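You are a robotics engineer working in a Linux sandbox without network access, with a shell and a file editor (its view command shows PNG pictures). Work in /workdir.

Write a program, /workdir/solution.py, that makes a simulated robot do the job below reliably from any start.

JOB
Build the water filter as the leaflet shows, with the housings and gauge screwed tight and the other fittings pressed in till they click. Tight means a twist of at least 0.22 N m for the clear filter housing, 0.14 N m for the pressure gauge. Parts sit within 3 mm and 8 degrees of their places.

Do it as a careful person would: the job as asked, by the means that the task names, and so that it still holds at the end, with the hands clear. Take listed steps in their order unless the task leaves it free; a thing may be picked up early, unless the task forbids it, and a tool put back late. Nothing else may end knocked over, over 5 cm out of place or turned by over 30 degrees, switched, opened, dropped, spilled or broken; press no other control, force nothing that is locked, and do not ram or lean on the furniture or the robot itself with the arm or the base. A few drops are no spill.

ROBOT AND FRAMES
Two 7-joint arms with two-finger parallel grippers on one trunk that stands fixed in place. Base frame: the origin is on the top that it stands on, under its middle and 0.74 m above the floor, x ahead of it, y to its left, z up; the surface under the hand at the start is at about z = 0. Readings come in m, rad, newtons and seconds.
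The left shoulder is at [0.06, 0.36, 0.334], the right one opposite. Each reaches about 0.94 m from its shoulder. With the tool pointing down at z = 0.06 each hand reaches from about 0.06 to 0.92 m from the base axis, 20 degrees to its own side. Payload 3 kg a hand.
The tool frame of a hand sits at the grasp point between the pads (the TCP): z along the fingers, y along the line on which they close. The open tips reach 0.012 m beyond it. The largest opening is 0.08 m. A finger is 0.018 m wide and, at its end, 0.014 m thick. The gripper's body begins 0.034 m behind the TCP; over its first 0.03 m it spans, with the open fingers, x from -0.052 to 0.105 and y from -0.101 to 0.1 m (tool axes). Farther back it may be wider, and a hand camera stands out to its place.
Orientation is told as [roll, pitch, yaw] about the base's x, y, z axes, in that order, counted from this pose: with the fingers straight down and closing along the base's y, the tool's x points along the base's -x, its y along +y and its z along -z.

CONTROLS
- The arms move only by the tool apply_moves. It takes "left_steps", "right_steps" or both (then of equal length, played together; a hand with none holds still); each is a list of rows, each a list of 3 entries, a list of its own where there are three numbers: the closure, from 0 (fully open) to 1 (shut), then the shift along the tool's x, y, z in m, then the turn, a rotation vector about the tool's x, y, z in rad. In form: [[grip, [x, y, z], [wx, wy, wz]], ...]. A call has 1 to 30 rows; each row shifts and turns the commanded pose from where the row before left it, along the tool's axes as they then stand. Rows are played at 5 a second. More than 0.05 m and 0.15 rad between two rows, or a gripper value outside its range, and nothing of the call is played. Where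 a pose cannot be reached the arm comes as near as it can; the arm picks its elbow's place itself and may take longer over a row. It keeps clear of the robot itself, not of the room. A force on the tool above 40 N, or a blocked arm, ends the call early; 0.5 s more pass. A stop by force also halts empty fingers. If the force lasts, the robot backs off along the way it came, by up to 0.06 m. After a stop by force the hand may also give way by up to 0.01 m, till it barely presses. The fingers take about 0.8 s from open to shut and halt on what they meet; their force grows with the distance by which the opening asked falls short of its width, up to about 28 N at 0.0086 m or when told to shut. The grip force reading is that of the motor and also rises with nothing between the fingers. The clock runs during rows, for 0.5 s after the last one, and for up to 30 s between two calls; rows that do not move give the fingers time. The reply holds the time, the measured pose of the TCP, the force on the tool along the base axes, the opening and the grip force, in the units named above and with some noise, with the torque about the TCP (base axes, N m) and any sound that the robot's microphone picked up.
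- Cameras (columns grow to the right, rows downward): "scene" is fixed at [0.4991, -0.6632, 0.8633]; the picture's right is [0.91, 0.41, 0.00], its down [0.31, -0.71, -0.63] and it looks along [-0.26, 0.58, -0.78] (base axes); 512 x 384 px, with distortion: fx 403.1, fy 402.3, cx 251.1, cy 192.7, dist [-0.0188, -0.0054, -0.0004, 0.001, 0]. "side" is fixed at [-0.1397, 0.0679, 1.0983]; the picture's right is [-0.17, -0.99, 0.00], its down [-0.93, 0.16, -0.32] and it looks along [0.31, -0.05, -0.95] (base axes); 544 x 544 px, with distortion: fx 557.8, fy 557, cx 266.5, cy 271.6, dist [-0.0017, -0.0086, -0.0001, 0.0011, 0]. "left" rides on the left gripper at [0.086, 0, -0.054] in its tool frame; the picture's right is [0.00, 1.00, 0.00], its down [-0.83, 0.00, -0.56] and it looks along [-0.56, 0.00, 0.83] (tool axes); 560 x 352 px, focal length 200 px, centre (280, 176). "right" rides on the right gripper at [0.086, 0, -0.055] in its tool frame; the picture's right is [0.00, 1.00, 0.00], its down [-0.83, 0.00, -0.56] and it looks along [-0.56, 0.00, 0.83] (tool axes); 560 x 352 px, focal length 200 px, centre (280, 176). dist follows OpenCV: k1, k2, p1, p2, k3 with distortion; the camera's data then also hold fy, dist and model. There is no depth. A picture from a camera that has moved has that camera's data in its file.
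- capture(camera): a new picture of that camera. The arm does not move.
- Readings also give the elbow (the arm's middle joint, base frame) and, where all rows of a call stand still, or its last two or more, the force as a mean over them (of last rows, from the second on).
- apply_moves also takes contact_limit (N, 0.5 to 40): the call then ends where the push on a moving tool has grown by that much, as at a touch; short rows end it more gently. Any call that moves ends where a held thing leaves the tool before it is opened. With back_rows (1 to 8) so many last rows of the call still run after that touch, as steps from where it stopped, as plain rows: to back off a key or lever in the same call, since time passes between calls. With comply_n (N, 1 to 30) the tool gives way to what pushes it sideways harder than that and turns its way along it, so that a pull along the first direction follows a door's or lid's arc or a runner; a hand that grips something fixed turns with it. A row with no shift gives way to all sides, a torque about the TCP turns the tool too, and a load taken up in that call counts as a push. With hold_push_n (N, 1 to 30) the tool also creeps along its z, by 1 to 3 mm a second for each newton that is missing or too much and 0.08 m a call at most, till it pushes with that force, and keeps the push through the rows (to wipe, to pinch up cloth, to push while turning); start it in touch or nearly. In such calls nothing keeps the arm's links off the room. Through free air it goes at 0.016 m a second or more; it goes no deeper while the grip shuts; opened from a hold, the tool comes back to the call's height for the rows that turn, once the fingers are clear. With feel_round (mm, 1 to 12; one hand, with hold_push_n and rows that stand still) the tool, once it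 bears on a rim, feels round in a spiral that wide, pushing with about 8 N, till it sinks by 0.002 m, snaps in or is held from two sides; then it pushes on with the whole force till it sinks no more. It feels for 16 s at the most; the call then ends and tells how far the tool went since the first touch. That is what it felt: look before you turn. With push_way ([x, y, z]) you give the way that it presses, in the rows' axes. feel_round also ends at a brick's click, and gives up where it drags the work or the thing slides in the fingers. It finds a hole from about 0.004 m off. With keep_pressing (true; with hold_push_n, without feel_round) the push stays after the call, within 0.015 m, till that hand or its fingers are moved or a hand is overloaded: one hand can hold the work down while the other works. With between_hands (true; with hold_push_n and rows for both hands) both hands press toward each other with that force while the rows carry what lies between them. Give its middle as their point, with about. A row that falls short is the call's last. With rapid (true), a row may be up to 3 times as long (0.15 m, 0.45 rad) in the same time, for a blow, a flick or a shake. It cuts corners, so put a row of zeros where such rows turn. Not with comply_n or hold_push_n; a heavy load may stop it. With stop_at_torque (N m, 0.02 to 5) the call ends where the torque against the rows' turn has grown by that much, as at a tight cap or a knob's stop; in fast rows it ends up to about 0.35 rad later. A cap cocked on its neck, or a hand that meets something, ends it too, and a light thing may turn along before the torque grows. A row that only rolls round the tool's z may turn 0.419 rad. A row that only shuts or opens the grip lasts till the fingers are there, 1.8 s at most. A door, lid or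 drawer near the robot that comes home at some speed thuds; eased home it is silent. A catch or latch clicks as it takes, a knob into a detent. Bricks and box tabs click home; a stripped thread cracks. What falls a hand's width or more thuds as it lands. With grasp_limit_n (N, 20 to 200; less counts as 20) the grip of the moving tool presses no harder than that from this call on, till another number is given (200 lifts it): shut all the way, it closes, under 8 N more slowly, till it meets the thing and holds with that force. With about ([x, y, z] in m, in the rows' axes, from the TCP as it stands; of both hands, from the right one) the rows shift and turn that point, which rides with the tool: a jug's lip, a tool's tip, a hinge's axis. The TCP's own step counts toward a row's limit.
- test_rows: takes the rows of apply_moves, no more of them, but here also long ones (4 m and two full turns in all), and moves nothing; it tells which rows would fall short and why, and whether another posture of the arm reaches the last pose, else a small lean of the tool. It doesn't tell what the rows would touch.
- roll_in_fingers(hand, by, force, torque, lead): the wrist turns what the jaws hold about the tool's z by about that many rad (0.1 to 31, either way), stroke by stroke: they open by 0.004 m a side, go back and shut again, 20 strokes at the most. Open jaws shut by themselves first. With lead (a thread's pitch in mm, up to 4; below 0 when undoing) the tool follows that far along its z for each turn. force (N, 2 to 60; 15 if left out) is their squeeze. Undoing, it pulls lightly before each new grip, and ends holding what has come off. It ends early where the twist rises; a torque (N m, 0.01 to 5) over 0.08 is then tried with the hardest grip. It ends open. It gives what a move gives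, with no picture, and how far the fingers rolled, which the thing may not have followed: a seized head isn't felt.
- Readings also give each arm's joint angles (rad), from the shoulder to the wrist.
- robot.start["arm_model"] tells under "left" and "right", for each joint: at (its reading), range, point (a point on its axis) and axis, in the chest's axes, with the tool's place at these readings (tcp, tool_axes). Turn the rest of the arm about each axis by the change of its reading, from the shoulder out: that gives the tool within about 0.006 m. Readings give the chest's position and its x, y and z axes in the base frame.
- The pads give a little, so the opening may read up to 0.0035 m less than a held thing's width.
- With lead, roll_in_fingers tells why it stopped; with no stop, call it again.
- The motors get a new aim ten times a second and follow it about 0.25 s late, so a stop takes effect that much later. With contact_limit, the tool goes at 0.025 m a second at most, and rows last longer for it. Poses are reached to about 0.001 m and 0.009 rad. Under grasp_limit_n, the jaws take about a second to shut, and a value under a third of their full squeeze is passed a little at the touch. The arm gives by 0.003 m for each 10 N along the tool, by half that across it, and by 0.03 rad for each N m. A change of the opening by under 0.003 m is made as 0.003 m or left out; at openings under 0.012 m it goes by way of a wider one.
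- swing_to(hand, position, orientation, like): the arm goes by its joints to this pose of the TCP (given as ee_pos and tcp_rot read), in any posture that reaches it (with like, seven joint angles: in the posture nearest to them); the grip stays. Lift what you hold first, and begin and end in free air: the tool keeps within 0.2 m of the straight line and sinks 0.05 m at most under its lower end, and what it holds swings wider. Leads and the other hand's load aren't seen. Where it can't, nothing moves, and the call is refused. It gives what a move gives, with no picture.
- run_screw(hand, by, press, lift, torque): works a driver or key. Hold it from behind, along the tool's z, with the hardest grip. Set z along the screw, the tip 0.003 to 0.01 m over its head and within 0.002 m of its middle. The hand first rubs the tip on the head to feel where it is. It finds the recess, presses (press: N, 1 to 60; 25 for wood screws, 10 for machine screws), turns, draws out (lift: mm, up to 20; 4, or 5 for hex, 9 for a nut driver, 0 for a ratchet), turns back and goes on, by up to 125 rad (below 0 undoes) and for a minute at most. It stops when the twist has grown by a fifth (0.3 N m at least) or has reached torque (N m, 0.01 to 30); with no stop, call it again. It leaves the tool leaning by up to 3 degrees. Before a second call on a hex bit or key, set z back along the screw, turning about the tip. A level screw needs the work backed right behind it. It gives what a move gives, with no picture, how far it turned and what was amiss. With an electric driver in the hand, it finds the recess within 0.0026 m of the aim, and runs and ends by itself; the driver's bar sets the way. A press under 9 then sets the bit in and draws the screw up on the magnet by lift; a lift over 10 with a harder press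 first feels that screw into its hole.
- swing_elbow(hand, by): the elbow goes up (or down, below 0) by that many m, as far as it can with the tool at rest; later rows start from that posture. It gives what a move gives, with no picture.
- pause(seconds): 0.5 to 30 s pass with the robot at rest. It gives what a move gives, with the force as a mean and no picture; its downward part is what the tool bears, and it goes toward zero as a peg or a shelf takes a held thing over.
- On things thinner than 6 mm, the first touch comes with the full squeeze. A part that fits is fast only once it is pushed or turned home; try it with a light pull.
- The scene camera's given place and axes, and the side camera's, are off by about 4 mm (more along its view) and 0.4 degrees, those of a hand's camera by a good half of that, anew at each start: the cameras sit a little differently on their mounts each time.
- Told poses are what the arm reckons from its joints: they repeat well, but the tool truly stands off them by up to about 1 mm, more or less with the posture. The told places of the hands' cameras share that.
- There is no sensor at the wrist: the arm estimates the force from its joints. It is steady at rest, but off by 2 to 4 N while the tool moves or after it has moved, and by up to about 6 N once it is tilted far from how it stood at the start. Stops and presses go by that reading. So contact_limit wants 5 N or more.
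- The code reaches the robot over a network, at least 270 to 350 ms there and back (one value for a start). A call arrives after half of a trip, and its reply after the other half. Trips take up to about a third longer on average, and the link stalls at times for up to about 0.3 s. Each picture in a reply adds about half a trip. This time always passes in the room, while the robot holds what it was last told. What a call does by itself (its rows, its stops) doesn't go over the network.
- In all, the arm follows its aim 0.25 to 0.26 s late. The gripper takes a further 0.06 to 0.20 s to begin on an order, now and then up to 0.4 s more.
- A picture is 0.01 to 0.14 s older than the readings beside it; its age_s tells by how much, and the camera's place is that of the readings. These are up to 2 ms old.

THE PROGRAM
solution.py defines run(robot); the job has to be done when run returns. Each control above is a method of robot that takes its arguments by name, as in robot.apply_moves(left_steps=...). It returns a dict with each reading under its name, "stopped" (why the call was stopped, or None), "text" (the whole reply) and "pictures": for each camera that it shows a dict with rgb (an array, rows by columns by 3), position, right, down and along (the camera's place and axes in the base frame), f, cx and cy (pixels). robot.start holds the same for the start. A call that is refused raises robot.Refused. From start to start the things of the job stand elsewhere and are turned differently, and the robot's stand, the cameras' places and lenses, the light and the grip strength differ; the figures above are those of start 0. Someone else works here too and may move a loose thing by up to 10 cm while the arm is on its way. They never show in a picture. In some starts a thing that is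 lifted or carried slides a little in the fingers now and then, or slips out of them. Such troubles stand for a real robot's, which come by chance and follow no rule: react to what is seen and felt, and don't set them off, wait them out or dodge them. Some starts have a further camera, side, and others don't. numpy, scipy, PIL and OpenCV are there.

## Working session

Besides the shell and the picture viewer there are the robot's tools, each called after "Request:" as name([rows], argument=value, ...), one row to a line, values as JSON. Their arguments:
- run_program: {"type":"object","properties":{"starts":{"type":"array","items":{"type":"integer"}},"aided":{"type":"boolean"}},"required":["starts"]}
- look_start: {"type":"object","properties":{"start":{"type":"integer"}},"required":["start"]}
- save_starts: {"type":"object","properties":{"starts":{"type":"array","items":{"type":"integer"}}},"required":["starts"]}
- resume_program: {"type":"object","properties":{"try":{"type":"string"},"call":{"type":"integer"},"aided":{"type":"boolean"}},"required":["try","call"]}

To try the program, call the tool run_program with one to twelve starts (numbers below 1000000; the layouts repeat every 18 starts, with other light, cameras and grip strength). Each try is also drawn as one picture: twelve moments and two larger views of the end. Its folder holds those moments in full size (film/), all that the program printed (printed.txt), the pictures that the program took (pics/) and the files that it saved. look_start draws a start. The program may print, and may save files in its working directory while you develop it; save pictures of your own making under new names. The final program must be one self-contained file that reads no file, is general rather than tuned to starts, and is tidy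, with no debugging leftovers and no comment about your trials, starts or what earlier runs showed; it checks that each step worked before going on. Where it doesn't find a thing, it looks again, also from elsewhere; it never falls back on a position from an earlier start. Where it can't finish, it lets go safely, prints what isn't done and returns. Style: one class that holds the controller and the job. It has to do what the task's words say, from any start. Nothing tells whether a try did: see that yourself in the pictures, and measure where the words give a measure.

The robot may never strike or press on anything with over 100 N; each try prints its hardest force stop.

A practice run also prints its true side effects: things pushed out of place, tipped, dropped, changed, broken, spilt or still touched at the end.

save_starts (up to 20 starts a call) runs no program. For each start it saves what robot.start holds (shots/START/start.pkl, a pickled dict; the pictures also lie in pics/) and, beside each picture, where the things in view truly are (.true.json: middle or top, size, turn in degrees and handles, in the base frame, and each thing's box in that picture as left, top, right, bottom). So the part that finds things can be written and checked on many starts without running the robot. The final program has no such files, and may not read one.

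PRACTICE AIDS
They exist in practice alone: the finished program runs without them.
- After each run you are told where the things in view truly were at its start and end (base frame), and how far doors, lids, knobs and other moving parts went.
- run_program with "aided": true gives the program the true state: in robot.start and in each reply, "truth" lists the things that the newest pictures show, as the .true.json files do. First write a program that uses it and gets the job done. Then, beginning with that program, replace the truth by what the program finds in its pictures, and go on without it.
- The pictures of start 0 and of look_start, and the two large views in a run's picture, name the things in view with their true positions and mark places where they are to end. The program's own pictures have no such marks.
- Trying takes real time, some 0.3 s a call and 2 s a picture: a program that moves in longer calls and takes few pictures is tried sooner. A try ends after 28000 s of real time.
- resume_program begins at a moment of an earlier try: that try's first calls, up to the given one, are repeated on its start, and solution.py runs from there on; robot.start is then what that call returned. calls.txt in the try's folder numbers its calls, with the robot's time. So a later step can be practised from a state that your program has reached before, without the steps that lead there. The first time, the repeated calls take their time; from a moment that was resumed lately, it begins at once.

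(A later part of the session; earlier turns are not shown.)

```bash
cd /workdir; cat src/60_builder.py
```

```text
# ---------------------------------------------------------------- the job

# Heights on the base, in mm, at which a part enters its place, at which the hand leaves it, and at which it ends.
HEIGHTS = {"ring": (55, 55, 34), **{colour: (56, 37, 37) for colour in COLLARS}, "housing": (129, 45.4, 38),
           "elbow": (47.7, 35.7, 35.7), "gauge": (45.5, 40, 36.3), "stopper": (45.5, 35, 35),
           "knob": (52.5, 40.5, 40.5), "spout": (53.5, 35.5, 35.5)}
LEAFLET_ORDER = ([("ring", place) for place in COLLARS.values()] + list(COLLARS.items())
                 + [("housing", place) for place in COLLARS.values()] + list(PORTS.items()))
PUSH_FITS = ("elbow", "stopper", "knob", "spout")
TIGHT_TWIST = {"housing": 0.22, "gauge": 0.14}
PROOF_TURN = {"housing": 0.04, "gauge": 0.055}
THREAD_RUN = 3 * 2 * math.pi
GREY_BOARD_PARTS = ("housing", "ring", "stopper", "elbow")
SEARCH_ORDER = ("blue board", "grey board", "leaflet", *["housing"] * 3, *["ring"] * 3, "green", "black", "cream",
                "stopper", "knob", "gauge", "elbow", "spout")
# Eye, heading and dip of the left camera for the first look round; the right one mirrors them.
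SURVEY = (((0.30, 0.02, 0.31), -20, 80), ((0.30, 0.12, 0.29), -90, 70), ((0.33, 0.20, 0.33), 0, 85),
          ((0.29, 0.34, 0.33), 0, 80), ((0.42, 0.47, 0.33), 0, 85), ((0.40, 0.52, 0.33), -80, 75))
TABLE = ((0.12, -0.6), (0.66, 0.62))
TABLE_SPOTS = [np.array([x, y, 0.03]) for x in (0.22, 0.46) for y in (-0.5, -0.25, 0, 0.25, 0.5)]
ARM_STIFFNESS = 3000
THINNEST = 0.0008
MOST_POKES = 4
PECKS = [0.75 * MM * math.sqrt(k + 1) * level(2.4 * k) for k in range(1, 21)]


def closure_for(opening):
    return round(float(np.clip(1 - opening / 0.08, 0, 1)), 3)


class FilterBuilder:
    """Builds the water filter. Whatever goes amiss raises a RuntimeError, and the step is planned anew."""

    def __init__(self, robot):
        self.robot, self.state, self.clicks, self.tries_in_hand = robot, robot.start, 0, 0
        self.dice = np.random.default_rng(0)
        self.hitches = (RuntimeError, ValueError, ArithmeticError, cv2.error, robot.Refused)
        chest = frame(self.state["chest position"], np.transpose(self.state["chest axes"]))
        self.arms = [Record(name=name, side=side, chain=make_chain(self.state["arm_model"][name], chest), failures=[],
                            mount=Record(error=np.eye(4), doubt=8), closure=0.0, stance=None, part=None, jammed=False)
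                     for name, side in (("left", 1), ("right", -1))]
        for arm, other in (self.arms, self.arms[::-1]):
            arm.aim, arm.other, arm.idle_twin = self.tool(arm), other, arm_thing(other.chain, PARKED)
        self.things, self.missing, self.found_last = [make_thing("robot", np.eye(4))], [], None
        self.base, self.walls = None, make_thing("walls", frame((0.63, 0.63, 0)))
        self.steps = [Record(kind=kind, place=place, part=None, run=0.0, stops=0, pokes=0, done=False)
                      for kind, place in LEAFLET_ORDER]

    # ........................................................... readings

    def read(self, arm, name):
        return np.array(self.state[f"{arm.name}_{name}"], float)

    def tool(self, arm):
        return frame(self.read(arm, "ee_pos"), Rotation.from_euler("xyz", self.read(arm, "tcp_rot")).as_matrix() @ DOWN)

    def bearing(self, arm):
        return self.read(arm, "contact_force")[2]

    def note(self, arm, reply, may_stop=False):
        """Takes in the reply to a move and keeps the commanded pose in step. Tells whether the move was stopped."""
        before, self.state = self.tool(arm), reply
        heard = [line for line in reply["text"].splitlines() if line.startswith("heard")]
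        self.clicks += any("snap" in line or "click" in line for line in heard)
        tool, short = self.tool(arm), "out of reach" in reply["text"]
        arm.jammed = short and not arm.jammed
        if reply["stopped"] or short:
            arm.aim = tool
        elif pose_gap(before, tool)[0] > 0.02 and length(self.read(arm, "contact_force")) < 6:
            arm.aim = halfway(arm.aim, tool)
        if arm.part and self.read(arm, "opening") < 0.15 * arm.grip.width:
            part, arm.part = arm.part, None
            part.pose = frame(tool[:3, 3] * (1, 1, 0))
            self.missing.append(part)
            raise RuntimeError(f"the {part.kind} slipped out of the fingers")
        if short or reply["stopped"] and not may_stop:
            raise self.failure(arm, "the arm did not get through")
        return bool(reply["stopped"])

    def failure(self, arm, why):
        """The error to raise where a stance has not worked; later plans avoid that stance."""
        arm.failures += [arm.stance.tool] if arm.stance else []
        return RuntimeError(why)

    # ............................................................. motion

    def play(self, arm, poses, **options):
        """Moves through poses and openings of the fingers, one a row. Tells whether one of the options stopped it."""
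        for first in range(0, len(poses), 30):
            rows = []
            for pose in poses[first:first + 30]:
                if np.ndim(pose) == 0:
                    arm.closure, pose = closure_for(pose), arm.aim
                change = inverse(arm.aim) @ pose
                shift, spin = change[:3, 3].round(4), turn_vector(change).round(3)
                arm.aim = arm.aim @ frame(shift, turn(spin))
                rows.append([arm.closure, shift.tolist(), spin.tolist()])
            reply = self.robot.apply_moves(**{f"{arm.name}_steps": rows}, **options)
            if self.note(arm, reply, may_stop=bool(set(options) - {"rapid"})):
                return True
        return False

    def glide(self, arm, goal, step=0.045, **options):
        return self.play(arm, between(arm.aim, goal, step), **options)

    def lower(self, arm, goal, height, left=np.inf):
        """Comes straight down to the goal from a height, unless it is stopped twice with as much left. Gives that."""
        top = shifted(goal, height * Z)
        clear = shifted(arm.aim, max(0, top[2, 3] - arm.aim[2, 3]) * Z)
        poses = between(arm.aim, clear) + between(clear, top) + between(top, goal, 0.003 if height < 0.04 else 0.004)
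        while self.play(arm, poses, contact_limit=8) and arm.aim[2, 3] - goal[2, 3] < left - 0.001:
            left, poses = arm.aim[2, 3] - goal[2, 3], between(arm.aim, goal, 0.003)
            if left < 0.001:
                break
        return self.tool(arm)[2, 3] - goal[2, 3]

    def relax(self, arm):
        """Takes the push off whatever the hand bears on."""
        if self.bearing(arm) > 7:
            self.glide(arm, shifted(arm.aim, (self.bearing(arm) - 2) / ARM_STIFFNESS * Z))

    def set_fingers(self, arm, opening):
        if closure_for(opening) != arm.closure or self.read(arm, "opening") < opening - 0.003:
            self.play(arm, [opening])
        return float(self.read(arm, "opening"))

    def swing(self, arm, rung):
        """Goes by the joints to a pose and posture, or by rows along the same way."""
        start = self.read(arm, "joint angles")
        if length(start - rung.posture) > 0.2:
            try:
                reply = self.robot.swing_to(hand=arm.name, position=rung.tool[:3, 3].tolist(),
                                            orientation=roll_pitch_yaw(rung.tool[:3, :3] @ DOWN),
                                            like=rung.posture.tolist())
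                arm.aim = rung.tool
                return self.note(arm, reply)
            except self.robot.Refused:
                pass
        tools = [arm.aim, *joint_frames(arm.chain, joint_line(start, rung.posture, 0.08))[1:-1, 7], rung.tool]
        return self.play(arm, [pose for a, b in zip(tools, tools[1:]) for pose in between(a, b)])

    def travel(self, stance, alone=True):
        """Takes a hand over everything to somewhere straight above a stance, with the other arm out of the way."""
        arm = stance.arm
        if alone:
            self.park(arm.other)
        if arm.closure == 1 and not arm.part:
            self.set_fingers(arm, self.read(arm, "opening") + 0.012)
        if arm.jammed:
            away = min((arm.aim[:3, 3] - each.chain.shoulder for each in self.arms), key=length)
            self.glide(arm, shifted(arm.aim, 0.015 * level(azimuth_of(away)) + 0.005 * Z))
        opening = self.read(arm, "opening") if arm.part else stance.opening
        arm.stance, points = stance, [HAND_POINTS, finger_points(opening)]
        if arm.part:
            points.append(local(arm.grip.pose, probes(arm.part.kind).hull))
        start = Record(tool=arm.aim, posture=self.read(arm, "joint angles"))
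        idle = arm_thing(arm.other.chain, self.read(arm.other, "joint angles"))
        way = plan_way(self.scene(), arm.chain, start, stance, np.vstack(points), idle, self.dice)
        if way.cost == np.inf:
            raise self.failure(arm, "there is no free way for the arm")
        if way.rungs[0].tool[2, 3] > arm.aim[2, 3]:
            self.glide(arm, way.rungs[0].tool)
        if not arm.part:
            self.set_fingers(arm, opening)
        for rung in way.rungs[1:]:
            self.swing(arm, rung)

    def park(self, arm):
        if length(self.read(arm, "joint angles") - PARKED) > 0.25:
            tool = joint_frames(arm.chain, PARKED)[0, 7]
            self.travel(Record(arm=arm, tool=tool, posture=PARKED, opening=0.08 * (1 - arm.closure)), alone=False)
            self.sink_to(arm, tool)

    def sink_to(self, arm, tool):
        """Comes down through free air to a pose, if that lies much lower. Tells whether it did."""
        higher = arm.aim[2, 3] > tool[2, 3] + 0.01
        if higher:
            self.glide(arm, tool)
        return higher

    # ............................................................. seeing

    def others(self, *things):
        return [other for other in self.things if all(other is not thing for thing in things)]

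    def scene(self, *without, arms=None, thorough=False):
        things = self.others(*without) + [self.walls]
        return Record(arms=arms or [arm for arm in self.arms if not arm.part], things=things, thorough=thorough,
                      maps=relief(things + [make_thing("berth", np.eye(4))]))

    def snapshot(self, arm):
        picture = self.robot.capture(camera=arm.name)["pictures"][arm.name]
        return picture, arm.mount, self.tool(arm), float(self.read(arm, "opening"))

    def look(self, arm):
        return read_view(*self.snapshot(arm))

    def survey(self, again):
        """Looks over the whole table with both cameras, finds how they sit on the hands, and finds the things."""
        shots = []
        for arm in self.arms:
            self.glide(arm, frame((*arm.aim[:2, 3], 0.37), DOWN))
            self.glide(arm, frame((0.38, 0.05 + 0.35 * arm.side, 0.34), DOWN))
        for arm, (eye, heading, dip) in itertools.product(self.arms, SURVEY):
            eye = np.multiply(eye, (1, arm.side, 1)) + bool(again) * self.dice.uniform(0, 0.02, 3)
            self.glide(arm, lookout(eye, heading * arm.side, dip))
            shots.append(self.snapshot(arm))
        views = [read_view(*shot) for shot in shots]
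        self.things, self.missing = self.things[:1], []
        base = search("base", views, (0.1, -0.3), (0.6, 0.3), self.things, self.dice)
        if not base or base.score < 0.45:
            raise RuntimeError("the base is not to be seen")
        calibrate([arm.mount for arm in self.arms], views, base)
        views.clear()
        views += [read_view(*shot) for shot in shots]
        self.things.append(settle("base", base.pose[None], views, self.things, self.dice))
        left = 0.4 + table_edge(views[3:6], np.array([0.55, 0.4, 0]), Y, 0.35)
        self.walls.pose = frame((0.45 + table_edge(views[3:6], np.array([0.45, left - 0.17, 0]), X, 0.15), left, 0))
        for kind in SEARCH_ORDER:
            self.find_first(kind, views, again)
        self.base = self.things[1]

    def find_first(self, kind, views, again):
        """Finds a thing in the survey's views: a part round its own board first, then anywhere."""
        tray = "grey board" if kind in GREY_BOARD_PARTS else "blue board"
        boards = [thing.pose for thing in self.things if thing.kind == tray and kind not in FURNITURE]
        areas = [(board[:2, 3] - 0.2, board[:2, 3] + 0.2) for board in boards] + [TABLE]
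        hints, best = likely_poses(kind, self.things, self.dice), Record(score=0)
        for tries, area in zip((6, 12), areas):
            found = best.score < 0.8 and search(kind, views, *area, self.things, self.dice, hints, tries)
            best = found if found and found.score > best.score else best
        if best.score > 0.75 - 0.1 * again * (kind in FURNITURE):
            self.things.append(best)
            best.pose = best.pose if kind in FURNITURE else at_rest(kind, best.pose, self.things)
        elif kind in FURNITURE:
            raise RuntimeError(f"the {kind} is not to be seen")
        else:
            self.missing.append(best if best.score else make_thing(kind, boards[0]))

    def lose(self, thing):
        """The error to raise where a thing is not where it was; it is looked for before anything else is done."""
        self.things = self.others(thing)
        self.missing.append(thing)
        if self.step_of(thing):
            self.step_of(thing).part = None
        return RuntimeError(f"the {thing.kind} is not where it was")

    def look_round(self, place, count, dips=(56, 78), distance=0.28):
        """Views of a place on the table from several sides."""
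        stances, views = lookouts(self.scene(), place, dips, distance), []
        for _ in range(count * bool(stances)):
            arm = stances[0].arm
            now = self.read(arm, "joint angles")
            best = min(stances, key=lambda stance: stance.cost + 0.5 * length(stance.posture - now))
            self.travel(best)
            self.sink_to(arm, best.tool)
            views.append(self.look(arm))
            for stance in stances:
                stance.cost += 6 * math.exp(-(2.15 * length(stance.eye - best.eye) / distance) ** 2)
        return views

    def find_holder(self, thing, views, hints):
        """The base or a board at its old pose or near one of the hints, judged with whatever sits on it."""
        was, found = thing.pose, []
        screens = [other for other in self.things if not self.step_of(other)]
        for pose in (settle(thing.kind, np.array(hints), views, screens, self.dice).pose, was):
            self.move_to(thing, pose)
            found.append(refit(thing.kind, pose, views, leeway((0.005, 0.005, 0), 0.03 * Z), self.things, WIDE_SPREADS))
        best = max(found, key=lambda seen: seen.fit)
        return Record(pose=best.pose, score=best.fit / 0.6)

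    def find_part(self, kind, views, place, hints):
        """A part as the views show it round a place, or None. A doubtful find gets a closer look."""
< truncated lines 276-459 >
...  if self.lower(arm, tool, depth + 0.007) > slack and depth:
            if arm.grip.pose[2, 3] > 0.055:
                tool = self.peck_for_hole(arm, tool, slack)
            if left() > slack:
                tool = self.feel_for_hole(arm, tool, 26 if click else 9)
        if click and self.clicks == clicks and left() < slack:
            self.relax(arm)
            self.glide(arm, shifted(tool, -0.013 * Z), 0.001, contact_limit=27)
        self.relax(arm)
        if self.clicks > clicks if click else -0.005 < left() < slack or not depth:
            return True
        fast = click and left() < 0.002 and self.glide(arm, shifted(arm.aim, 0.007 * Z), 0.001, contact_limit=9)
        if not fast:
            self.glide(arm, shifted(tool, max(depth + 0.01, left() + 0.005) * Z), 0.006)
        return fast

    def put(self, stance, step):
        """Sets the held part down at a stance; if that is its seat, makes sure how it sits there."""
        arm, part = stance.arm, stance.arm.part
        holders = [thing for thing in self.things if thing.kind in ("base", *SOCKETS)]
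        holder = min(holders, key=lambda thing: room_round([thing], stance.part[None, :3, 3], 0.1)[0])
        holder = holder if stance.depth or stance.final else None
        goal, click = self.line_up(stance, holder), stance.final and part.kind in PUSH_FITS
        if not self.insert(arm, goal @ arm.grip.pose, stance.depth, click):
            if holder and holder is not self.base:
                self.lose(holder)
            arm.grip.wobble = min(3.5 * arm.grip.wobble, 0.15)
            raise self.failure(arm, f"the {part.kind} did not go in")
        part.pose = self.seated_pose(step) if stance.final else self.tool(arm) @ inverse(arm.grip.pose)
        if click:
            step.part, step.done = part, True
        self.let_go(arm, stance.opening)
        if part.kind == "ring" and self.set_fingers(arm, 0) > THINNEST:
            arm.part, self.things = part, self.others(part)
            raise self.failure(arm, "the ring clings to the fingers")
        if stance.final and not click:
            self.check_seat(arm, part, step)

    def set_down_here(self, arm):
        """Lowers the held part till it bears on whatever is below, and lets go."""
        self.lower(arm, shifted(arm.aim, -arm.aim[2, 3] * Z), arm.aim[2, 3])
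        self.relax(arm)
        arm.part.pose = self.tool(arm) @ inverse(arm.grip.pose)
        arm.failures.append(arm.aim)
        self.let_go(arm, arm.grip.width + 0.016)

    def let_go(self, arm, opening):
        self.things.append(arm.part)
        arm.part, back = None, arm.aim @ frame(-arm.grip.back * Z)
        self.play(arm, [opening, *between(arm.aim, back, 0.014), *between(back, shifted(back, 0.04 * Z), 0.014)])

    def check_seat(self, arm, part, step):
        """Looks how a part sits in its place."""
        view = self.look(arm)
        self.track(self.base, view)
        seat, others = self.seated_pose(step), self.others(part)
        if part.kind == "ring":
            down, hung = refit_ring(seat, [view], others)
            if abs(down.score - hung.score) < 0.2:
                down, hung = refit_ring(seat, [view] + self.look_round(seat[:3, 3], 1, (50,)), others)
            seen = hung if hung.score > down.score else down
        else:
            seen = refit(part.kind, seat, [view], leeway(0.001, 0.02), others)
        part.pose = seen.pose
        if (seen.match if part.kind == "ring" else seen.fit) < 0.45:
            raise self.lose(part)

    def come_to_poke(self, stance):
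        self.travel(stance)
        self.sink_to(stance.arm, shifted(stance.tool, 0.03 * Z))

    def push_ring_down(self, ring, step):
        """Presses the high side of a ring off the top of its collar with the fingertips.

        A ring that stays up through several presses is looked at anew instead, so that it can be taken off again.
        """
        step.pokes += 1
        if step.pokes > MOST_POKES:
            raise self.lose(ring)
        outward = -level(azimuth_of(ring.pose[:3, 2] * ring.pose[2, 2]))
        stance = plan_poke(self.scene(ring, thorough=True), self.seat(step, 2)[:3, 3] + 0.025 * (outward + Z), outward)
        if not stance:
            raise RuntimeError("there is no room to press the ring down")
        arm = stance.arm
        self.come_to_poke(stance)
        tool = self.track(self.base, self.look(arm)) @ stance.tool
        self.glide(arm, shifted(tool, 0.003 * Z))
        self.glide(arm, shifted(tool, -0.013 * Z), 0.0015, contact_limit=24)
        self.glide(arm, shifted(tool, 0.05 * Z), 0.02)
        self.check_seat(arm, ring, step)

    def nudge(self, part, limit):
        """Pushes a part a little with the fingertips to where it is easier to take, if that costs under the limit."""
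        push = plan_push(self.scene(part, thorough=True), part, self.dice)
        if push.cost < limit:
            arm, error = push.arm, RuntimeError(f"there is no room to push the {part.kind}")
            self.come_to_poke(push)
            if self.lower(arm, push.tool, 0.03) < 0.002:
                self.glide(arm, shifted(arm.aim, push.shift), 0.004, contact_limit=12)
                part.pose, error = push.result, self.lose(part)
            back = shifted(arm.aim, -0.012 * unit(push.shift))
            self.play(arm, between(arm.aim, back) + between(back, shifted(back, 0.05 * Z), 0.02))
            arm.failures.append(push.tool)
            raise error

    def turned_since(self, arm, posture):
        """The angle by which the hand has turned clockwise since the arm had a posture."""
        tools = joint_frames(arm.chain, joint_line(posture, self.read(arm, "joint angles"), 0.3))[:, 7]
        return -np.sum(wrap(np.diff(np.arctan2(tools[:, 1, 1], tools[:, 0, 1]))))

    def turn_on(self, step, stroke):
        """Turns a gripped part by one stroke. If it stops on the way, lets go and gives the twist that it stood."""
        arm, axis, start = stroke.arm, step.part.pose[:3, 3], self.read(stroke.arm, "joint angles")
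        lead = (HEIGHTS[step.kind][1] - HEIGHTS[step.kind][2]) * MM / THREAD_RUN
        pose, stopped = shifted(self.tool(arm), -0.001 * Z), False
        try:
            free = min(stroke.sweep, THREAD_RUN - 0.5 - step.run)
            if free > 0.1:
                poses = helix(pose, axis, -free, lead * free, stroke.pace)
                stopped, pose = self.play(arm, poses, stop_at_torque=0.8, rapid=stroke.rapid), arm.aim
            rest = stroke.sweep - self.turned_since(arm, start)
            if rest > 0.1:
                stopped = self.play(arm, helix(pose, axis, -rest, lead * rest, 0.06), stop_at_torque=0.5)
        finally:
            step.run += self.turned_since(arm, start)
            self.move_to(step.part, step.part.pose)
        if not stopped:
            return 0
        self.play(arm, [turned(arm.aim, turn(-PROOF_TURN[step.kind] * Z), axis)] * 3)
        twist = self.read(arm, "moment")[2]
        self.set_fingers(arm, stroke.opening)
        return twist - self.read(arm, "moment")[2]

    def screw(self, step):
        """Turns a housing or the gauge down its thread, stroke by stroke, till the twist shows that it is tight."""
        part = step.part
        for thorough, dearest, enough in ((False, 0, 30), (True, 0, np.inf), (True, 1.5, np.inf)):
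            stroke = plan_stroke(self.scene(part, thorough=thorough), part.kind, self.seat(step, 2), dearest)
            if stroke.cost < enough:
                break
        if stroke.cost == np.inf:
            raise RuntimeError(f"there is no room to turn the {part.kind}")
        arm, stroke.tool = stroke.arm, part.pose @ inverse(self.seat(step, 2)) @ stroke.tool
        stroke.rapid, stroke.pace = (True, 0.3) if stroke.tool[2, 2] < -0.99 else (False, 0.135)
        self.approach(part, stroke)
        start = self.read(arm, "joint angles")
        for _ in range(3 + int((max(THREAD_RUN - step.run, 0) + 3) / stroke.sweep)):
            self.close_on(part, stroke)
            twist = self.turn_on(step, stroke)
            if twist > TIGHT_TWIST[part.kind] + 0.15:
                print(f"The {part.kind} stands a twist of {twist:.2f} N m.")
                step.stops += 1
                step.done = step.run > 0.95 * THREAD_RUN or step.stops == 3
                break
            sink = arm.aim[2, 3] - (part.pose @ stroke.grip.pose)[2, 3]
            lifted = shifted(arm.aim, 0.003 * Z)
            back = helix(lifted, part.pose[:3, 3], self.turned_since(arm, start), sink, stroke.pace)
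            self.play(arm, [stroke.opening, lifted, *back, *[shifted(back[-1], -0.003 * Z)] * 2, 0], rapid=stroke.rapid)
        if not step.done:
            self.lose(part)
            raise self.failure(arm, f"the {part.kind} does not get tight at the end of its thread")

    # ............................................................ the job

    def plan(self, part, goal, depth, detour, thorough):
        for arm in self.arms:
            if arm.part is part:
                held = {(arm.name, HELD): Record(arm=arm, grip=arm.grip, number=HELD, cost=0)}
                return plan_move(self.scene(arms=[arm], thorough=thorough), part, goal, depth, detour + 3, held)
        return plan_move(self.scene(part, thorough=thorough), part, goal, depth, detour)

    def clearing_move(self, part):
        """The move that puts aside the neighbour which is most in the hand's way at a part, if one is."""
        def ease(*without):
            return hardship(self.scene(part, *without, thorough=True), part)

        def blame(thing):
            return ease(*(other for other in near if other is not thing)) - ease(thing)

        near = [thing for thing in self.loose_parts(*HOLDS) if 0 < length(middle_of(thing) - middle_of(part)) < 0.25]
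        worst = sorted(near, key=blame)[::-1][:2]
        moves = (self.plan(thing, None, 0, 0, False) for thing in worst if blame(thing) > -8)
        return next((move for move in moves if move.cost < 20), None) if ease(*near) < ease() - 8 else None

    def in_the_way(self, step):
        """The loose parts that lie where a step's part has to go."""
        faces = skin(SHAPES[step.kind], 400).points
        path = np.vstack([carry(self.seat(step, stage), faces) for stage in np.linspace(0, 2, 15)])
        return [part for part in self.loose_parts(*HOLDS) if room_round([part], path).min() < 0]

    def choose_move(self, step, detour):
        """The easiest next move of a fitting part toward a step's seat, or failing that to somewhere else.

        Whatever lies on that seat is moved first.
        """
        def fits(part):
            return part.kind == step.kind and all(other is part for other in blocking)

        seat, depth = self.seat(step, 1), (HEIGHTS[step.kind][0] - HEIGHTS[step.kind][1]) * MM
        held, blocking = [arm.part for arm in self.arms if arm.part], self.in_the_way(step)
        goals = [(seat, False, 12), (seat, True, np.inf)] + [(shifted(seat, 0.005 * Z), True, np.inf)] * (not depth)
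        for goal, thorough, enough in goals * (self.tries_in_hand < 6) + [(None, True, np.inf)]:
            best = min((self.plan(part, goal if fits(part) else None, depth, detour, thorough)
                        for part in held or blocking or self.loose_parts(step.kind)), key=lambda move: move.cost)
            if best.cost < enough:
                break
        if not held and (best.cost == np.inf or best.take.cost > 25):
            if best.part is not self.found_last:
                raise self.lose(best.part)
            clearing = self.clearing_move(best.part)
            if clearing:
                return clearing
            rescue = plan_rescue(self.scene(best.part, thorough=True), best.part, self.dice)
            best = rescue if rescue.cost < best.cost else best
            self.nudge(best.part, best.cost - 5)
        if held and (best.cost == np.inf or self.tries_in_hand > 8):
            self.set_down_here(next(arm for arm in self.arms if arm.part))
            raise self.lose(held[0])
        if best.cost == np.inf:
            raise LookupError(f"there is no way to get the {step.kind} to its place")
        return best

    def advance(self, step, attempt):
        """Does the next thing that a step needs."""
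        if not self.base:
            self.survey(attempt)
        while self.missing:
            self.find_again(self.missing[0])
        middle = carry(self.seat(step, 2), SHAPES[step.kind].middle)
        part = min(self.loose_parts(step.kind), key=lambda part: length(middle_of(part) - middle), default=None)
        off = middle_of(part) - middle if part else np.ones(3)
        thread = (HEIGHTS[step.kind][1] - HEIGHTS[step.kind][2]) * MM * (step.kind in TIGHT_TWIST)
        if step.part:
            self.screw(step)
        elif length(off - np.clip(off[2], 0, thread) * Z) < 0.003 and step.kind not in PUSH_FITS:
            if thread and abs(off[2] - thread * (1 - step.run / THREAD_RUN)) > 0.0025:
                step.run = THREAD_RUN * np.clip(0.85 - off[2] / thread, 0, 0.85)
            step.part, step.done, part.pose = part, not thread, self.seated_pose(step)
        elif length(off[:2]) < 0.007 and step.kind == "ring" and step.pokes <= MOST_POKES:
            self.push_ring_down(part, step)
        else:
            self.tries_in_hand = self.tries_in_hand + 1 if any(arm.part for arm in self.arms) else 0
            move, step.run, step.pokes = self.choose_move(step, 2 + 2 * attempt), 0.0, 0
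            if not move.take.arm.part:
                self.take(move.part, move.take)
            self.put(move.put, step)

    def complete(self, step):
        hitch = None
        for attempt in range(30):
            try:
                self.advance(step, attempt)
            except self.hitches as error:
                hitch = error
                print(f"The {step.kind} step is planned anew: {error}.")
            if step.done:
                return
        raise LookupError(hitch or f"the {step.kind} does not get to its place")

    def stand_clear(self, arm):
        """Sets down whatever a hand still holds and takes the arm away."""
        for attempt in range(4):
            try:
                if arm.part:
                    move = self.plan(arm.part, None, 0, 0, True)
                    if move.cost < np.inf and attempt < 2:
                        self.put(move.put, None)
                    else:
                        self.set_down_here(arm)
                return self.park(arm)
            except self.hitches as error:
                print(f"The {arm.name} arm is not clear yet: {error}.")

    def run(self):
        try:
            for step in self.steps:
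                self.complete(step)
        except LookupError as reason:
            print(f"Not done: {', '.join(step.kind for step in self.steps if not step.done)} ({reason}).")
        for arm in self.arms:
            self.stand_clear(arm)


def run(robot):
    FilterBuilder(robot).run()
```

```bash
cd /workdir; sed -n 272,462p src/60_builder.py
```

```text
        return Record(pose=best.pose, score=best.fit / 0.6)

    def find_part(self, kind, views, place, hints):
        """A part as the views show it round a place, or None. A doubtful find gets a closer look."""
        corner, others = self.walls.pose[:3, 3], self.things + [self.walls]
        area = np.clip([place - 0.2, place + 0.2], corner - TABLE_SIZE, corner)
        found = search(kind, views, *area, others, self.dice, hints + lying_poses(kind, views, *area, others))
        close = 0.55 < found.score < 0.9 and self.look_round(middle_of(found), 3, distance=0.14 + found.shape.reach)
        if close:
            views, area = close, (middle_of(found) - 0.05, middle_of(found) + 0.05)
            found = search(kind, views, *area, others, self.dice, [found.pose])
        return Record(pose=right_way_round(found, views), score=found.score)

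    def find_again(self, thing):
        """Looks for a thing round where it was, then farther and farther away."""
        was, views, best = np.append(middle_of(thing)[:2], 0.03), [], Record(score=0)
        for count, place in enumerate([was] + sorted(TABLE_SPOTS, key=lambda spot: length(spot - was))):
            views += self.look_round(place, 2 if count else 3)
            moves = self.dice.normal(0, (0.07, 0.07, 0.3), (300, 3)) * self.dice.random((300, 1))
            hints = [shifted(turned(thing.pose, turn(spin * Z), was), (x, y, 0)) for x, y, spin in [(0, 0, 0), *moves]]
            if views:
                found = (self.find_holder(thing, views, hints) if thing.kind in FURNITURE
                         else self.find_part(thing.kind, views, place, hints))
                best = found if found.score > best.score else best
            if best.score > 0.72 - 0.012 * count:
                self.missing, self.found_last = [other for other in self.missing if other is not thing], thing
                self.things.append(thing)
                self.move_to(thing, best.pose)
                self.check_neighbours(views[-3:], thing, middle_of(thing))
                return
        raise LookupError(f"the {thing.kind} is nowhere to be seen")

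    def check_neighbours(self, views, target, place):
        """Makes sure that the loose parts round a place still are where they were, as far as they can be seen."""
        gone = []
        for thing in self.others(target):
            if thing.kind in HOLDS and not self.step_of(thing) and length((middle_of(thing) - place)[:2]) < 0.2:
                screens = self.others(thing) + [arm.part for arm in self.arms if arm.part]
                hull = carry(thing.pose, probes(thing.kind).hull)
                clear = [view for view in views if in_sight(view, hull, screens).mean() > 0.7]
                if clear and refit(thing.kind, thing.pose, clear, leeway(0.002, 0.03), screens, (2, 1)).score < 0.4:
                    seen = refit_near(thing.kind, thing.pose, clear, RESTING_PLAY, screens)
                    self.move_to(thing, seen.pose)
                    gone += [self.lose(thing)] if seen.score < 0.7 else []
        if gone:
            raise gone[0]

    # ........................................................ bookkeeping

    def step_of(self, part):
        return next((step for step in self.steps if step.part is part), None)

    def loose_parts(self, *kinds):
        return [thing for thing in self.things if thing.kind in kinds and not self.step_of(thing)]

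    def seat(self, step, stage):
        """The pose of a step's part as it enters (0), as the hand leaves it (1) or at its end (2), or in between."""
        height = np.interp(stage, (0, 1, 2), HEIGHTS[step.kind])
        return self.base.pose @ frame(np.array([*step.place, height]) * MM, turn((step.kind == "elbow") * math.pi * Z))

    def seated_pose(self, step):
        return self.seat(step, 1 + step.run / THREAD_RUN if step.kind in TIGHT_TWIST else 2)

    def move_to(self, thing, pose):
        """Notes a thing's new pose; the parts that sit on the base go with it."""
        thing.pose = pose if thing.kind in FURNITURE else at_rest(thing.kind, pose, self.things)
        for step in self.steps:
            if step.part:
                step.part.pose = self.seated_pose(step)

    def track(self, thing, view):
        """Fits the base, or a board's sockets, to a close view. Gives the motion by which its pose was put right."""
        kind = f"{thing.kind} sockets" if thing.kind in SOCKETS else thing.kind
        screens = self.others(thing) + [arm.part for arm in self.arms if arm.part]
        flat = frame(thing.pose[:3, 3] * (1, 1, 0), thing.pose[:3, :3])
        play = leeway((0.003, 0.003, 0.0005), (0.02 if thing is self.base else 0.003) * Z)
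        seen = refit_near(kind, flat, [view], play, screens, WIDE_SPREADS)
        if seen.shown < 135 if thing is self.base else seen.shown < 40 or 0.25 < seen.fit < 0.6:
            return np.eye(4)
        if seen.fit < 0.4:
            raise self.lose(thing)
        change = seen.pose @ inverse(thing.pose)
        self.move_to(thing, seen.pose)
        return change

    # ........................................................... handling

    def approach(self, part, stance):
        """Brings the open fingers down round a part, as the camera shows it on the way. Gives the tool's goal."""
        arm, offset = stance.arm, inverse(part.pose) @ stance.tool
        self.travel(stance)
        views = [self.look(arm)]
        self.check_neighbours(views, part, middle_of(part))
        top = carry(part.pose, probes(part.kind).hull)[:, 2].max()
        hover = top + 0.012 - carry(stance.tool, FINGER_POINTS)[:, 2].min()
        for closer in (True, False):
            if self.step_of(part):
                self.track(self.base, views[-1])
            seen = refit_near(part.kind, part.pose, views, RESTING_PLAY, self.others(part))
            if seen.score < (0.5 if part is self.found_last or self.step_of(part) else 0.75):
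                arm.failures += [stance.tool] * (part is self.found_last)
                raise self.lose(part)
            self.move_to(part, right_way_round(seen, views))
            tool = part.pose @ offset
            if np.any(np.greater(pose_gap(tool, stance.tool), (0.007, 0.15))):
                raise RuntimeError(f"the {part.kind} has moved a little")
            if not (closer and self.sink_to(arm, shifted(tool, hover * Z))):
                break
            views.append(self.look(arm))
        if self.lower(arm, tool, arm.aim[2, 3] - tool[2, 3] - 0.003) > 0.003:
            self.glide(arm, shifted(tool, hover * Z))
            self.lose(part)
            raise self.failure(arm, f"the fingers met something beside the {part.kind}")
        self.relax(arm)
        return tool

    def close_on(self, part, stance):
        width = self.set_fingers(stance.arm, 0)
        if not max(stance.grip.width - 0.005, THINNEST) < width < stance.grip.width + 0.003:
            self.set_fingers(stance.arm, stance.opening)
            self.lose(part)
            raise self.failure(stance.arm, f"the fingers did not get the {part.kind}")

    def take(self, part, stance):
        arm = stance.arm
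        tool = self.approach(part, stance)
        self.close_on(part, stance)
        pose = stance.grip.pose if part.kind in ROUND else halfway(stance.grip.pose, inverse(part.pose) @ tool)
        pose = pose @ frame(local(tool, self.read(arm, "ee_pos")) * (1, 0, 1))
        steady = abs(part.pose[2, 2]) > 0.9999 and part.kind != "ring"
        down = -(pose if part.kind == "spout" else tool)[2, :3]
        arm.grip = Record(**vars(stance.grip), first=pose, down=down, wobble=0.01 if steady else 0.03)
        arm.part, arm.grip.pose, self.things = part, pose, self.others(part)
        self.glide(arm, shifted(arm.aim, 0.024 * Z), 0.008)

    def line_up(self, stance, holder):
        """Holds the part just over where it goes, as the camera shows both. Gives the part's pose there."""
        arm, part, goal = stance.arm, stance.arm.part, stance.part
        self.travel(stance)
        for closer in (True, False):
            view = self.look(arm)
            part.pose = refit_held(part.kind, arm.grip, view, self.dice).pose
            arm.grip.pose = inverse(part.pose) @ view.tool
            if holder:
                goal = self.track(holder, view) @ goal
            if closer:
                self.check_neighbours([view], part, goal[:3, 3])
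            tool = goal @ arm.grip.pose
            if np.any(np.greater(pose_gap(tool, stance.tool), (0.008, 0.1))):
                raise RuntimeError(f"the {part.kind} needs another stance")
            if not (closer and self.sink_to(arm, shifted(tool, (stance.depth + 0.014) * Z))):
                break
        return goal

    def feel_for_hole(self, arm, tool, force):
        """Lets a short part slide round on the rim till it sinks in. Gives the tool's goal below that place."""
        self.relax(arm)
        self.play(arm, [arm.aim] * 5, hold_push_n=force, feel_round=4, push_way=(-arm.aim[2, :3]).tolist())
        arm.aim = shifted(self.tool(arm), -max(0, self.bearing(arm) - 3) / ARM_STIFFNESS * Z)
        return frame((*arm.aim[:2, 3], tool[2, 3]), tool[:3, :3])

    def peck_for_hole(self, arm, tool, slack):
        """Tries places round about with a long part, lifting it in between. Gives the tool's goal where it sinks in.

        First a look tells whether the part is in already and has only slid down in the fingers.
        """
        view, kind = self.look(arm), arm.part.kind
        held, left = view.tool @ inverse(arm.grip.pose), view.tool[2, 3] - tool[2, 3]
        stuck, sunk = (refit(kind, shifted(held, -drop * Z), [view], leeway(0.001, 0.02), self.things)
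                       for drop in (0, left - slack + 0.003))
        if left < 0.035 and sunk.score > stuck.score + 0.08:
            return shifted(tool, (held[2, 3] - sunk.pose[2, 3]) * Z)
        for aside in PECKS:
            left = self.lower(arm, shifted(tool, aside), left + 0.003, left)
            if left < slack:
                return shifted(tool, aside)
        return tool

    def insert(self, arm, tool, depth, click):
        """Lowers the held part into its place and tells whether that worked; if not, it is drawn out again.

        A part that is to click is pressed home. Where no click is heard, a light pull shows whether it is fast.
        """
        def left():
            return self.tool(arm)[2, 3] - tool[2, 3]

        clicks, slack = self.clicks, 0.0065 if click else min(0.004, 0.55 * depth)
        if self.lower(arm, tool, depth + 0.007) > slack and depth:
            if arm.grip.pose[2, 3] > 0.055:
                tool = self.peck_for_hole(arm, tool, slack)
            if left() > slack:
```

```bash
cd /workdir; grep -n "^def " src/42_plan.py src/44_ways.py; sed -n '/^def plan_move/,/^def hardship/p' src/42_plan.py src/44_ways.py | head -150; sed -n '/^def at_rest/,/^def /p' src/*.py
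```

```text
src/42_plan.py:10:def shell(rods, blocks, step, count):
src/42_plan.py:23:def cells_of(points):
src/42_plan.py:28:def top_view(kind, pose_bytes):
src/42_plan.py:40:def relief(things, widest=10):
src/42_plan.py:51:def headroom(maps, poses, points):
src/42_plan.py:64:def finger_points(opening):
src/42_plan.py:68:def crowding(maps, tools, points, margins, above):
src/42_plan.py:75:def hand_costs(maps, own, tools, grip):
src/42_plan.py:95:def arm_room(chain, postures, things, idle):
src/42_plan.py:108:def arm_costs(chain, postures, things, idle):
src/42_plan.py:116:def reach_costs(chain, tools, rise, things, idle, thorough=False):
src/42_plan.py:133:def hold(width, tips, cost=0.0, beyond=None, aside=0, spins=(0,), leans=(0, 90), gaps=(9, 4), back=0):
src/42_plan.py:142:def barrel_holds(width, *heights):
src/42_plan.py:169:def grips_of(kind):
src/42_plan.py:189:def rolled_grips(tilt):
src/42_plan.py:195:def rough_grips(part):
src/42_plan.py:213:def alike_poses(kind, pose, flips=True):
src/42_plan.py:234:def failure_costs(arm, tools):
src/42_plan.py:243:def reached(scene, stances, rise):
src/42_plan.py:253:def best_stances(scene, kind, pose, grips, rise, taking=False):
src/42_plan.py:273:def hardship(scene, part):
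src/42_plan.py:280:def best_move(takes, puts):
src/42_plan.py:287:def at_rest(kind, pose, things):
src/42_plan.py:298:def open_spots(maps, kind, old_place, count=4):
src/42_plan.py:316:def spins(count):
src/42_plan.py:320:def stations(scene, part, anyhow):
src/42_plan.py:343:def plan_move(scene, part, goal, depth, detour, takes=None):
src/42_plan.py:389:def any_axes(count, dice):
src/42_plan.py:395:def random_tools(maps, part, span, dice, count=50000):
src/42_plan.py:406:def awkward_stances(maps, part, dice):
src/42_plan.py:430:def plan_rescue(scene, part, dice):
src/44_ways.py:3:def plan_stroke(scene, kind, pose, dearest):
src/44_ways.py:27:def plan_poke(scene, place, outward):
src/44_ways.py:40:def pushes(scene, part, way, distance, dice, count=3000):
src/44_ways.py:59:def plan_push(scene, part, dice):
src/44_ways.py:71:def lookout(eye, heading, dip):
src/44_ways.py:77:def lookouts(scene, place, dips, distance):
src/44_ways.py:102:def ladder(chain, end, points, things, idle, slant=0.0):
src/44_ways.py:119:def joint_line(start, end, step):
src/44_ways.py:123:def plan_way(scene, chain, start, goal, points, idle, dice):
def plan_move(scene, part, goal, depth, detour, takes=None):
    """The next move of a part toward its goal: straight there or, where that is easier by `detour`, to a station.

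    A part that is not round may also wait loosely in its goal, turned another way. With no goal, it is put aside.
    """
    def stances(pose, sink, keys, final=False):
        found = best_stances(scene, part.kind, pose, {number: grips[number] for _, number in keys}, sink + 0.04)
        for stance in found.values():
            stance.depth, stance.final = sink, final
            blind = carry(stance.tool, CAMERA_PLACE)[2] < pose[2, 3] + 0.015
            stance.cost += 5 * (sink > 0) * blind + 40 * (sink > 0 or final) * stance.grip.unsure
        return found

    def by_way_of(pose, sink, keys, ends, beyond=np.inf):
        found = stances(pose, sink, keys)
        numbered = {number: grips[number] for _, number in ends} or dict(enumerate(grips_of(part.kind)))
        again = found and best_stances(scene, part.kind, pose, numbered, 0.05, True)
        if goal is None:
            rest = min([8] + [stance.cost for stance in again.values()])
        else:
            rest = min(best_move(again, ends).cost, beyond) + detour
        for stance in found.values():
            stance.cost += rest
        return found

    grips = dict(enumerate(grips_of(part.kind) + rough_grips(part)))
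    takes = takes or best_stances(scene, part.kind, part.pose, grips, 0.05, True)
    grips.update({stance.number: stance.grip for stance in takes.values()})
    keys = [(None, number) for number in grips if takes]
    puts = {} if goal is None else stances(goal, depth, keys, True)
    least = sum(min((stance.cost for stance in side.values()), default=0) for side in (takes, puts)) + detour
    if part.kind not in ROUND and puts and best_move(takes, puts).cost > least + 2:
        for found in [by_way_of(goal @ frame(0.002 * Z, spin), depth - 0.002, keys, puts) for spin in spins(8)[1:]]:
            puts.update({key: put for key, put in found.items() if key not in puts or put.cost < puts[key].cost})
    best = best_move(takes, puts)
    drops = [0] + [0.005] * scene.thorough + [0.02] * (goal is None and HELD in grips)
    for drop, (pose, sink) in itertools.product(drops, stations(scene, part, goal is None)):
        if not takes or best.cost < least + 4 or drop and best.cost < np.inf:
            break
        beyond = FURTHER_REGRIPS if puts and (sink or pose[2, 2] < -0.1) else np.inf
        found = by_way_of(shifted(pose, drop * Z), sink, takes, puts, beyond)
        best = min(best, best_move(takes, found), key=lambda move: move.cost)
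    best.part = part
    return best


def any_axes(count, dice):
    """Random orientations of the tool that point more or less down."""
    angles = dice.uniform(-1, 1, (count, 3)) ** (1, 3, 1) * (180, 25, 85)
    return Rotation.from_euler("ZXY", angles, degrees=True).as_matrix() @ DOWN


def random_tools(maps, part, span, dice, count=50000):
    """Yields tool poses that have a bit of the part between the pads and may have room."""
    axes = any_axes(count, dice)
    for _ in range(30):
        pads = dice.uniform((-1, -1, 0), 1, (count, 3)) ** (1, 3, 1) * (0.009, 0.8 * span, 0.01)
        tools = frames(carry(part.pose, dice.choice(probes(part.kind).spine, count)), axes) @ frames(-pads)
        for points in (finger_points(2 * part.shape.radius.min())[::9], HAND_POINTS[::5], HAND_POINTS):
            tools = tools[headroom(maps[1:2], tools, points)[0] > 0]
        yield from tools


def awkward_stances(maps, part, dice):
    """Yields any stances that there is room for and that should do to get a part out of a corner.

    The pads have to meet sides that face each other. They may be askew or off the middle, since they bring the
    part into line as they shut.
    """
    faces, pose, own = skin(part.shape, 2000), alike_poses(part.kind, part.pose)[0], relief([part], 2)
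    points, normals = carry(part.pose, faces.points), faces.normals @ part.pose[:3, :3].T
    span = 0.012 if part.kind in ("ring", "spout") else 0.036
    for tool in itertools.islice(random_tools(maps, part, span, dice), 15000):
        seen, facing = local(tool, points), normals @ tool[:3, 1]
        inside = np.flatnonzero(np.all(np.abs(seen) < (0.007, span, 0.008), 1))
        first, last = inside[np.argsort(seen[inside, 1])[[0, -1]]] if len(inside) else (0, 0)
        if min(-facing[first], facing[last], -normals[first] @ normals[last]) > 0.87:
            width, aside = seen[last, 1] - seen[first, 1], (seen[last, 1] + seen[first, 1]) / 2
            bite = np.abs(facing[inside]) @ faces.areas[inside]
            grip = Record(pose=inverse(pose) @ tool @ frame(aside * Y), width=width, back=0.0, unsure=True,
                          gaps=np.minimum(abs(aside) + np.array([0.009, 0.006, 0.003]), 0.04 - width / 2) / MM,
                          cost=21 - 15 * facing[last] + 3e-4 / bite + abs(aside) * (200 + 1000 * abs(tool[2, 1])))
            (cost,), (opening,) = hand_costs(maps, own, tool[None], grip)
            if cost < np.inf:
                yield Record(grip=grip, tool=tool, opening=opening, cost=cost)


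def plan_rescue(scene, part, dice):
    """The move that takes a part out of a corner by an awkward grip and leaves it in the open."""
    stances = list(itertools.islice(awkward_stances(scene.maps, part, dice), 2000))
    takes = sorted(reached(scene, stances, 0.05), key=lambda stance: stance.cost + stance.grip.cost)
    takes = {(stance.arm.name, k): Record(**vars(stance), number=k) for k, stance in enumerate(takes[:30])}
    return plan_move(scene, part, None, 0, 0, takes) if takes else Record(cost=np.inf)


def plan_stroke(scene, kind, pose, dearest):
    """The stance from which an upright round part is best turned clockwise, with the `sweep` of one stroke.

    Only grips that cost no more than `dearest` are tried.
    """
    own, poses, best = relief([make_thing(kind, pose)], 2), alike_poses(kind, pose), Record(cost=np.inf)
    for grip in (Record(**{**vars(grip), "gaps": (5,)}) for grip in grips_of(kind) if grip.cost <= dearest):
        tools = poses @ grip.pose
        room, openings = hand_costs(scene.maps, own, tools, grip)
        for arm in scene.arms * bool(room.min() + 3 < best.cost):
            worst, first = reach_costs(arm.chain, tools, 0.05, scene.things, arm.idle_twin, scene.thorough)
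            worst, postures = worst + room + 5 * grip.cost + failure_costs(arm, tools), first
            for count in range(1, 23):
                postures = follow(arm.chain, postures, np.roll(tools, count, 0))
                here = np.roll(room, count) + arm_costs(arm.chain, postures, scene.things, arm.idle_twin)
                worst = np.maximum(worst, here)
                postures[worst > best.cost] = np.nan
                k = worst.argmin()
                if worst[k] + 70 / count < best.cost:
                    best = Record(arm=arm, grip=grip, tool=tools[k], posture=first[k], opening=openings[k],
                                  sweep=count * 15 * DEG, cost=worst[k] + 70 / count)
    return best


def plan_poke(scene, place, outward):
    """The easiest stance at which the shut fingertips come down on a place; a leaning edge points outward."""
    tools = []
    for spin, lean in itertools.product(range(0, 360, 20), np.radians(range(-45, 46, 15))):
        if not lean or abs(spin % 180 - 90) < 45:
            axes = turn((azimuth_of(outward) + spin * DEG) * Z) @ turn(lean * Y) @ DOWN
            tools.append(frame(place - axes @ (-0.009 * np.sign(lean), 0, 0.012), axes))
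    costs = hand_costs(scene.maps, scene.maps, np.array(tools), SHUT)[0]
    stances = [Record(tool=tool, cost=cost, opening=0) for tool, cost in zip(tools, costs) if cost < np.inf]
    return min(reached(scene, stances, 0.05), default=None,
               key=lambda stance: stance.cost + 2 * length(stance.arm.aim[:3, 3] - place))


def pushes(scene, part, way, distance, dice, count=3000):
    """Stances from which the shut fingertips can push a part one way, with their `shift` and its `result`."""
    middle, hull = middle_of(part), carry(part.pose, probes(part.kind).hull)
    rooms = [room_round(scene.things, hull + 0.004 * Z + far * way).min() for far in np.linspace(0, distance, 9)]
    distance *= (np.argmin(np.append(rooms, -1) > min(rooms[0], 0.002) - 0.0005) - 1) / 8
    low, high, maps = hull[:, 2].min(), hull[:, 2].max(), relief(scene.things + [part])
    tools = frames(middle + dice.normal(0, 0.002, (count, 3)), any_axes(count, dice))
    tips = tools[:, :3, :3] @ FINGER_POINTS.T
    tools[:, 2, 3] = low + min(0.6 * (high - low), 0.018) + dice.uniform(-0.003, 0.003, count) - tips[:, 2].min(1)
    fronts = np.where(tips[:, 2] + tools[:, 2, 3:] < high, way @ tips, 0).max(1)
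    gaps, moves = dice.uniform(0.003, 0.012, count), distance * dice.uniform(0.4, 1.6, count).clip(0, 1)
    tools[:, :3, 3] += np.outer(((hull - middle) @ way).min() - fronts - gaps, way)
    shifts = np.outer(gaps + moves, way)
    costs = hand_costs(maps, maps, tools, SHUT)[0] + hand_costs(scene.maps, scene.maps, frames(shifts) @ tools, SHUT)[0]
    costs += 200 * (distance - moves) + 3 * np.abs(np.prod(way @ tools[:, :3, :2], 1))
    return [Record(tool=tools[k], cost=costs[k], opening=0, shift=shifts[k], result=shifted(part.pose, moves[k] * way))
            for k in np.argsort(costs)[:150] if costs[k] < np.inf and moves[k] > 0.01]

def at_rest(kind, pose, things):
    """A seen pose, set upright or level, and down on what bears it, where it nearly is so."""
    axis, levels = pose[:3, 2], (0, 8, 15, DECK) if kind == "ring" else (0, 8, DECK)
    way = Z * np.sign(axis[2]) if abs(axis[2]) > 0.7 or kind in ("stopper", "gauge") else unit(axis * (1, 1, 0))
    if kind != "spout" and angle_between(axis, way) < (9 if SHAPES[kind].reach < 0.04 else 3 + 3 * abs(way[2])) * DEG:
        pose = turned(pose, turn_onto(axis, way), carry(pose, SHAPES[kind].middle))
    levels = [foot[2] / MM for foot in socket_feet(kind, things) if length(foot - pose[:3, 3]) < 0.012] or levels
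    drop = min((foot_of(kind, pose) - height * MM for height in levels), key=abs)
    return shifted(pose, -drop * Z * (-0.004 < drop < (0.004 if kind == "ring" else 0.0025)))


def open_spots(maps, kind, old_place, count=4):
```

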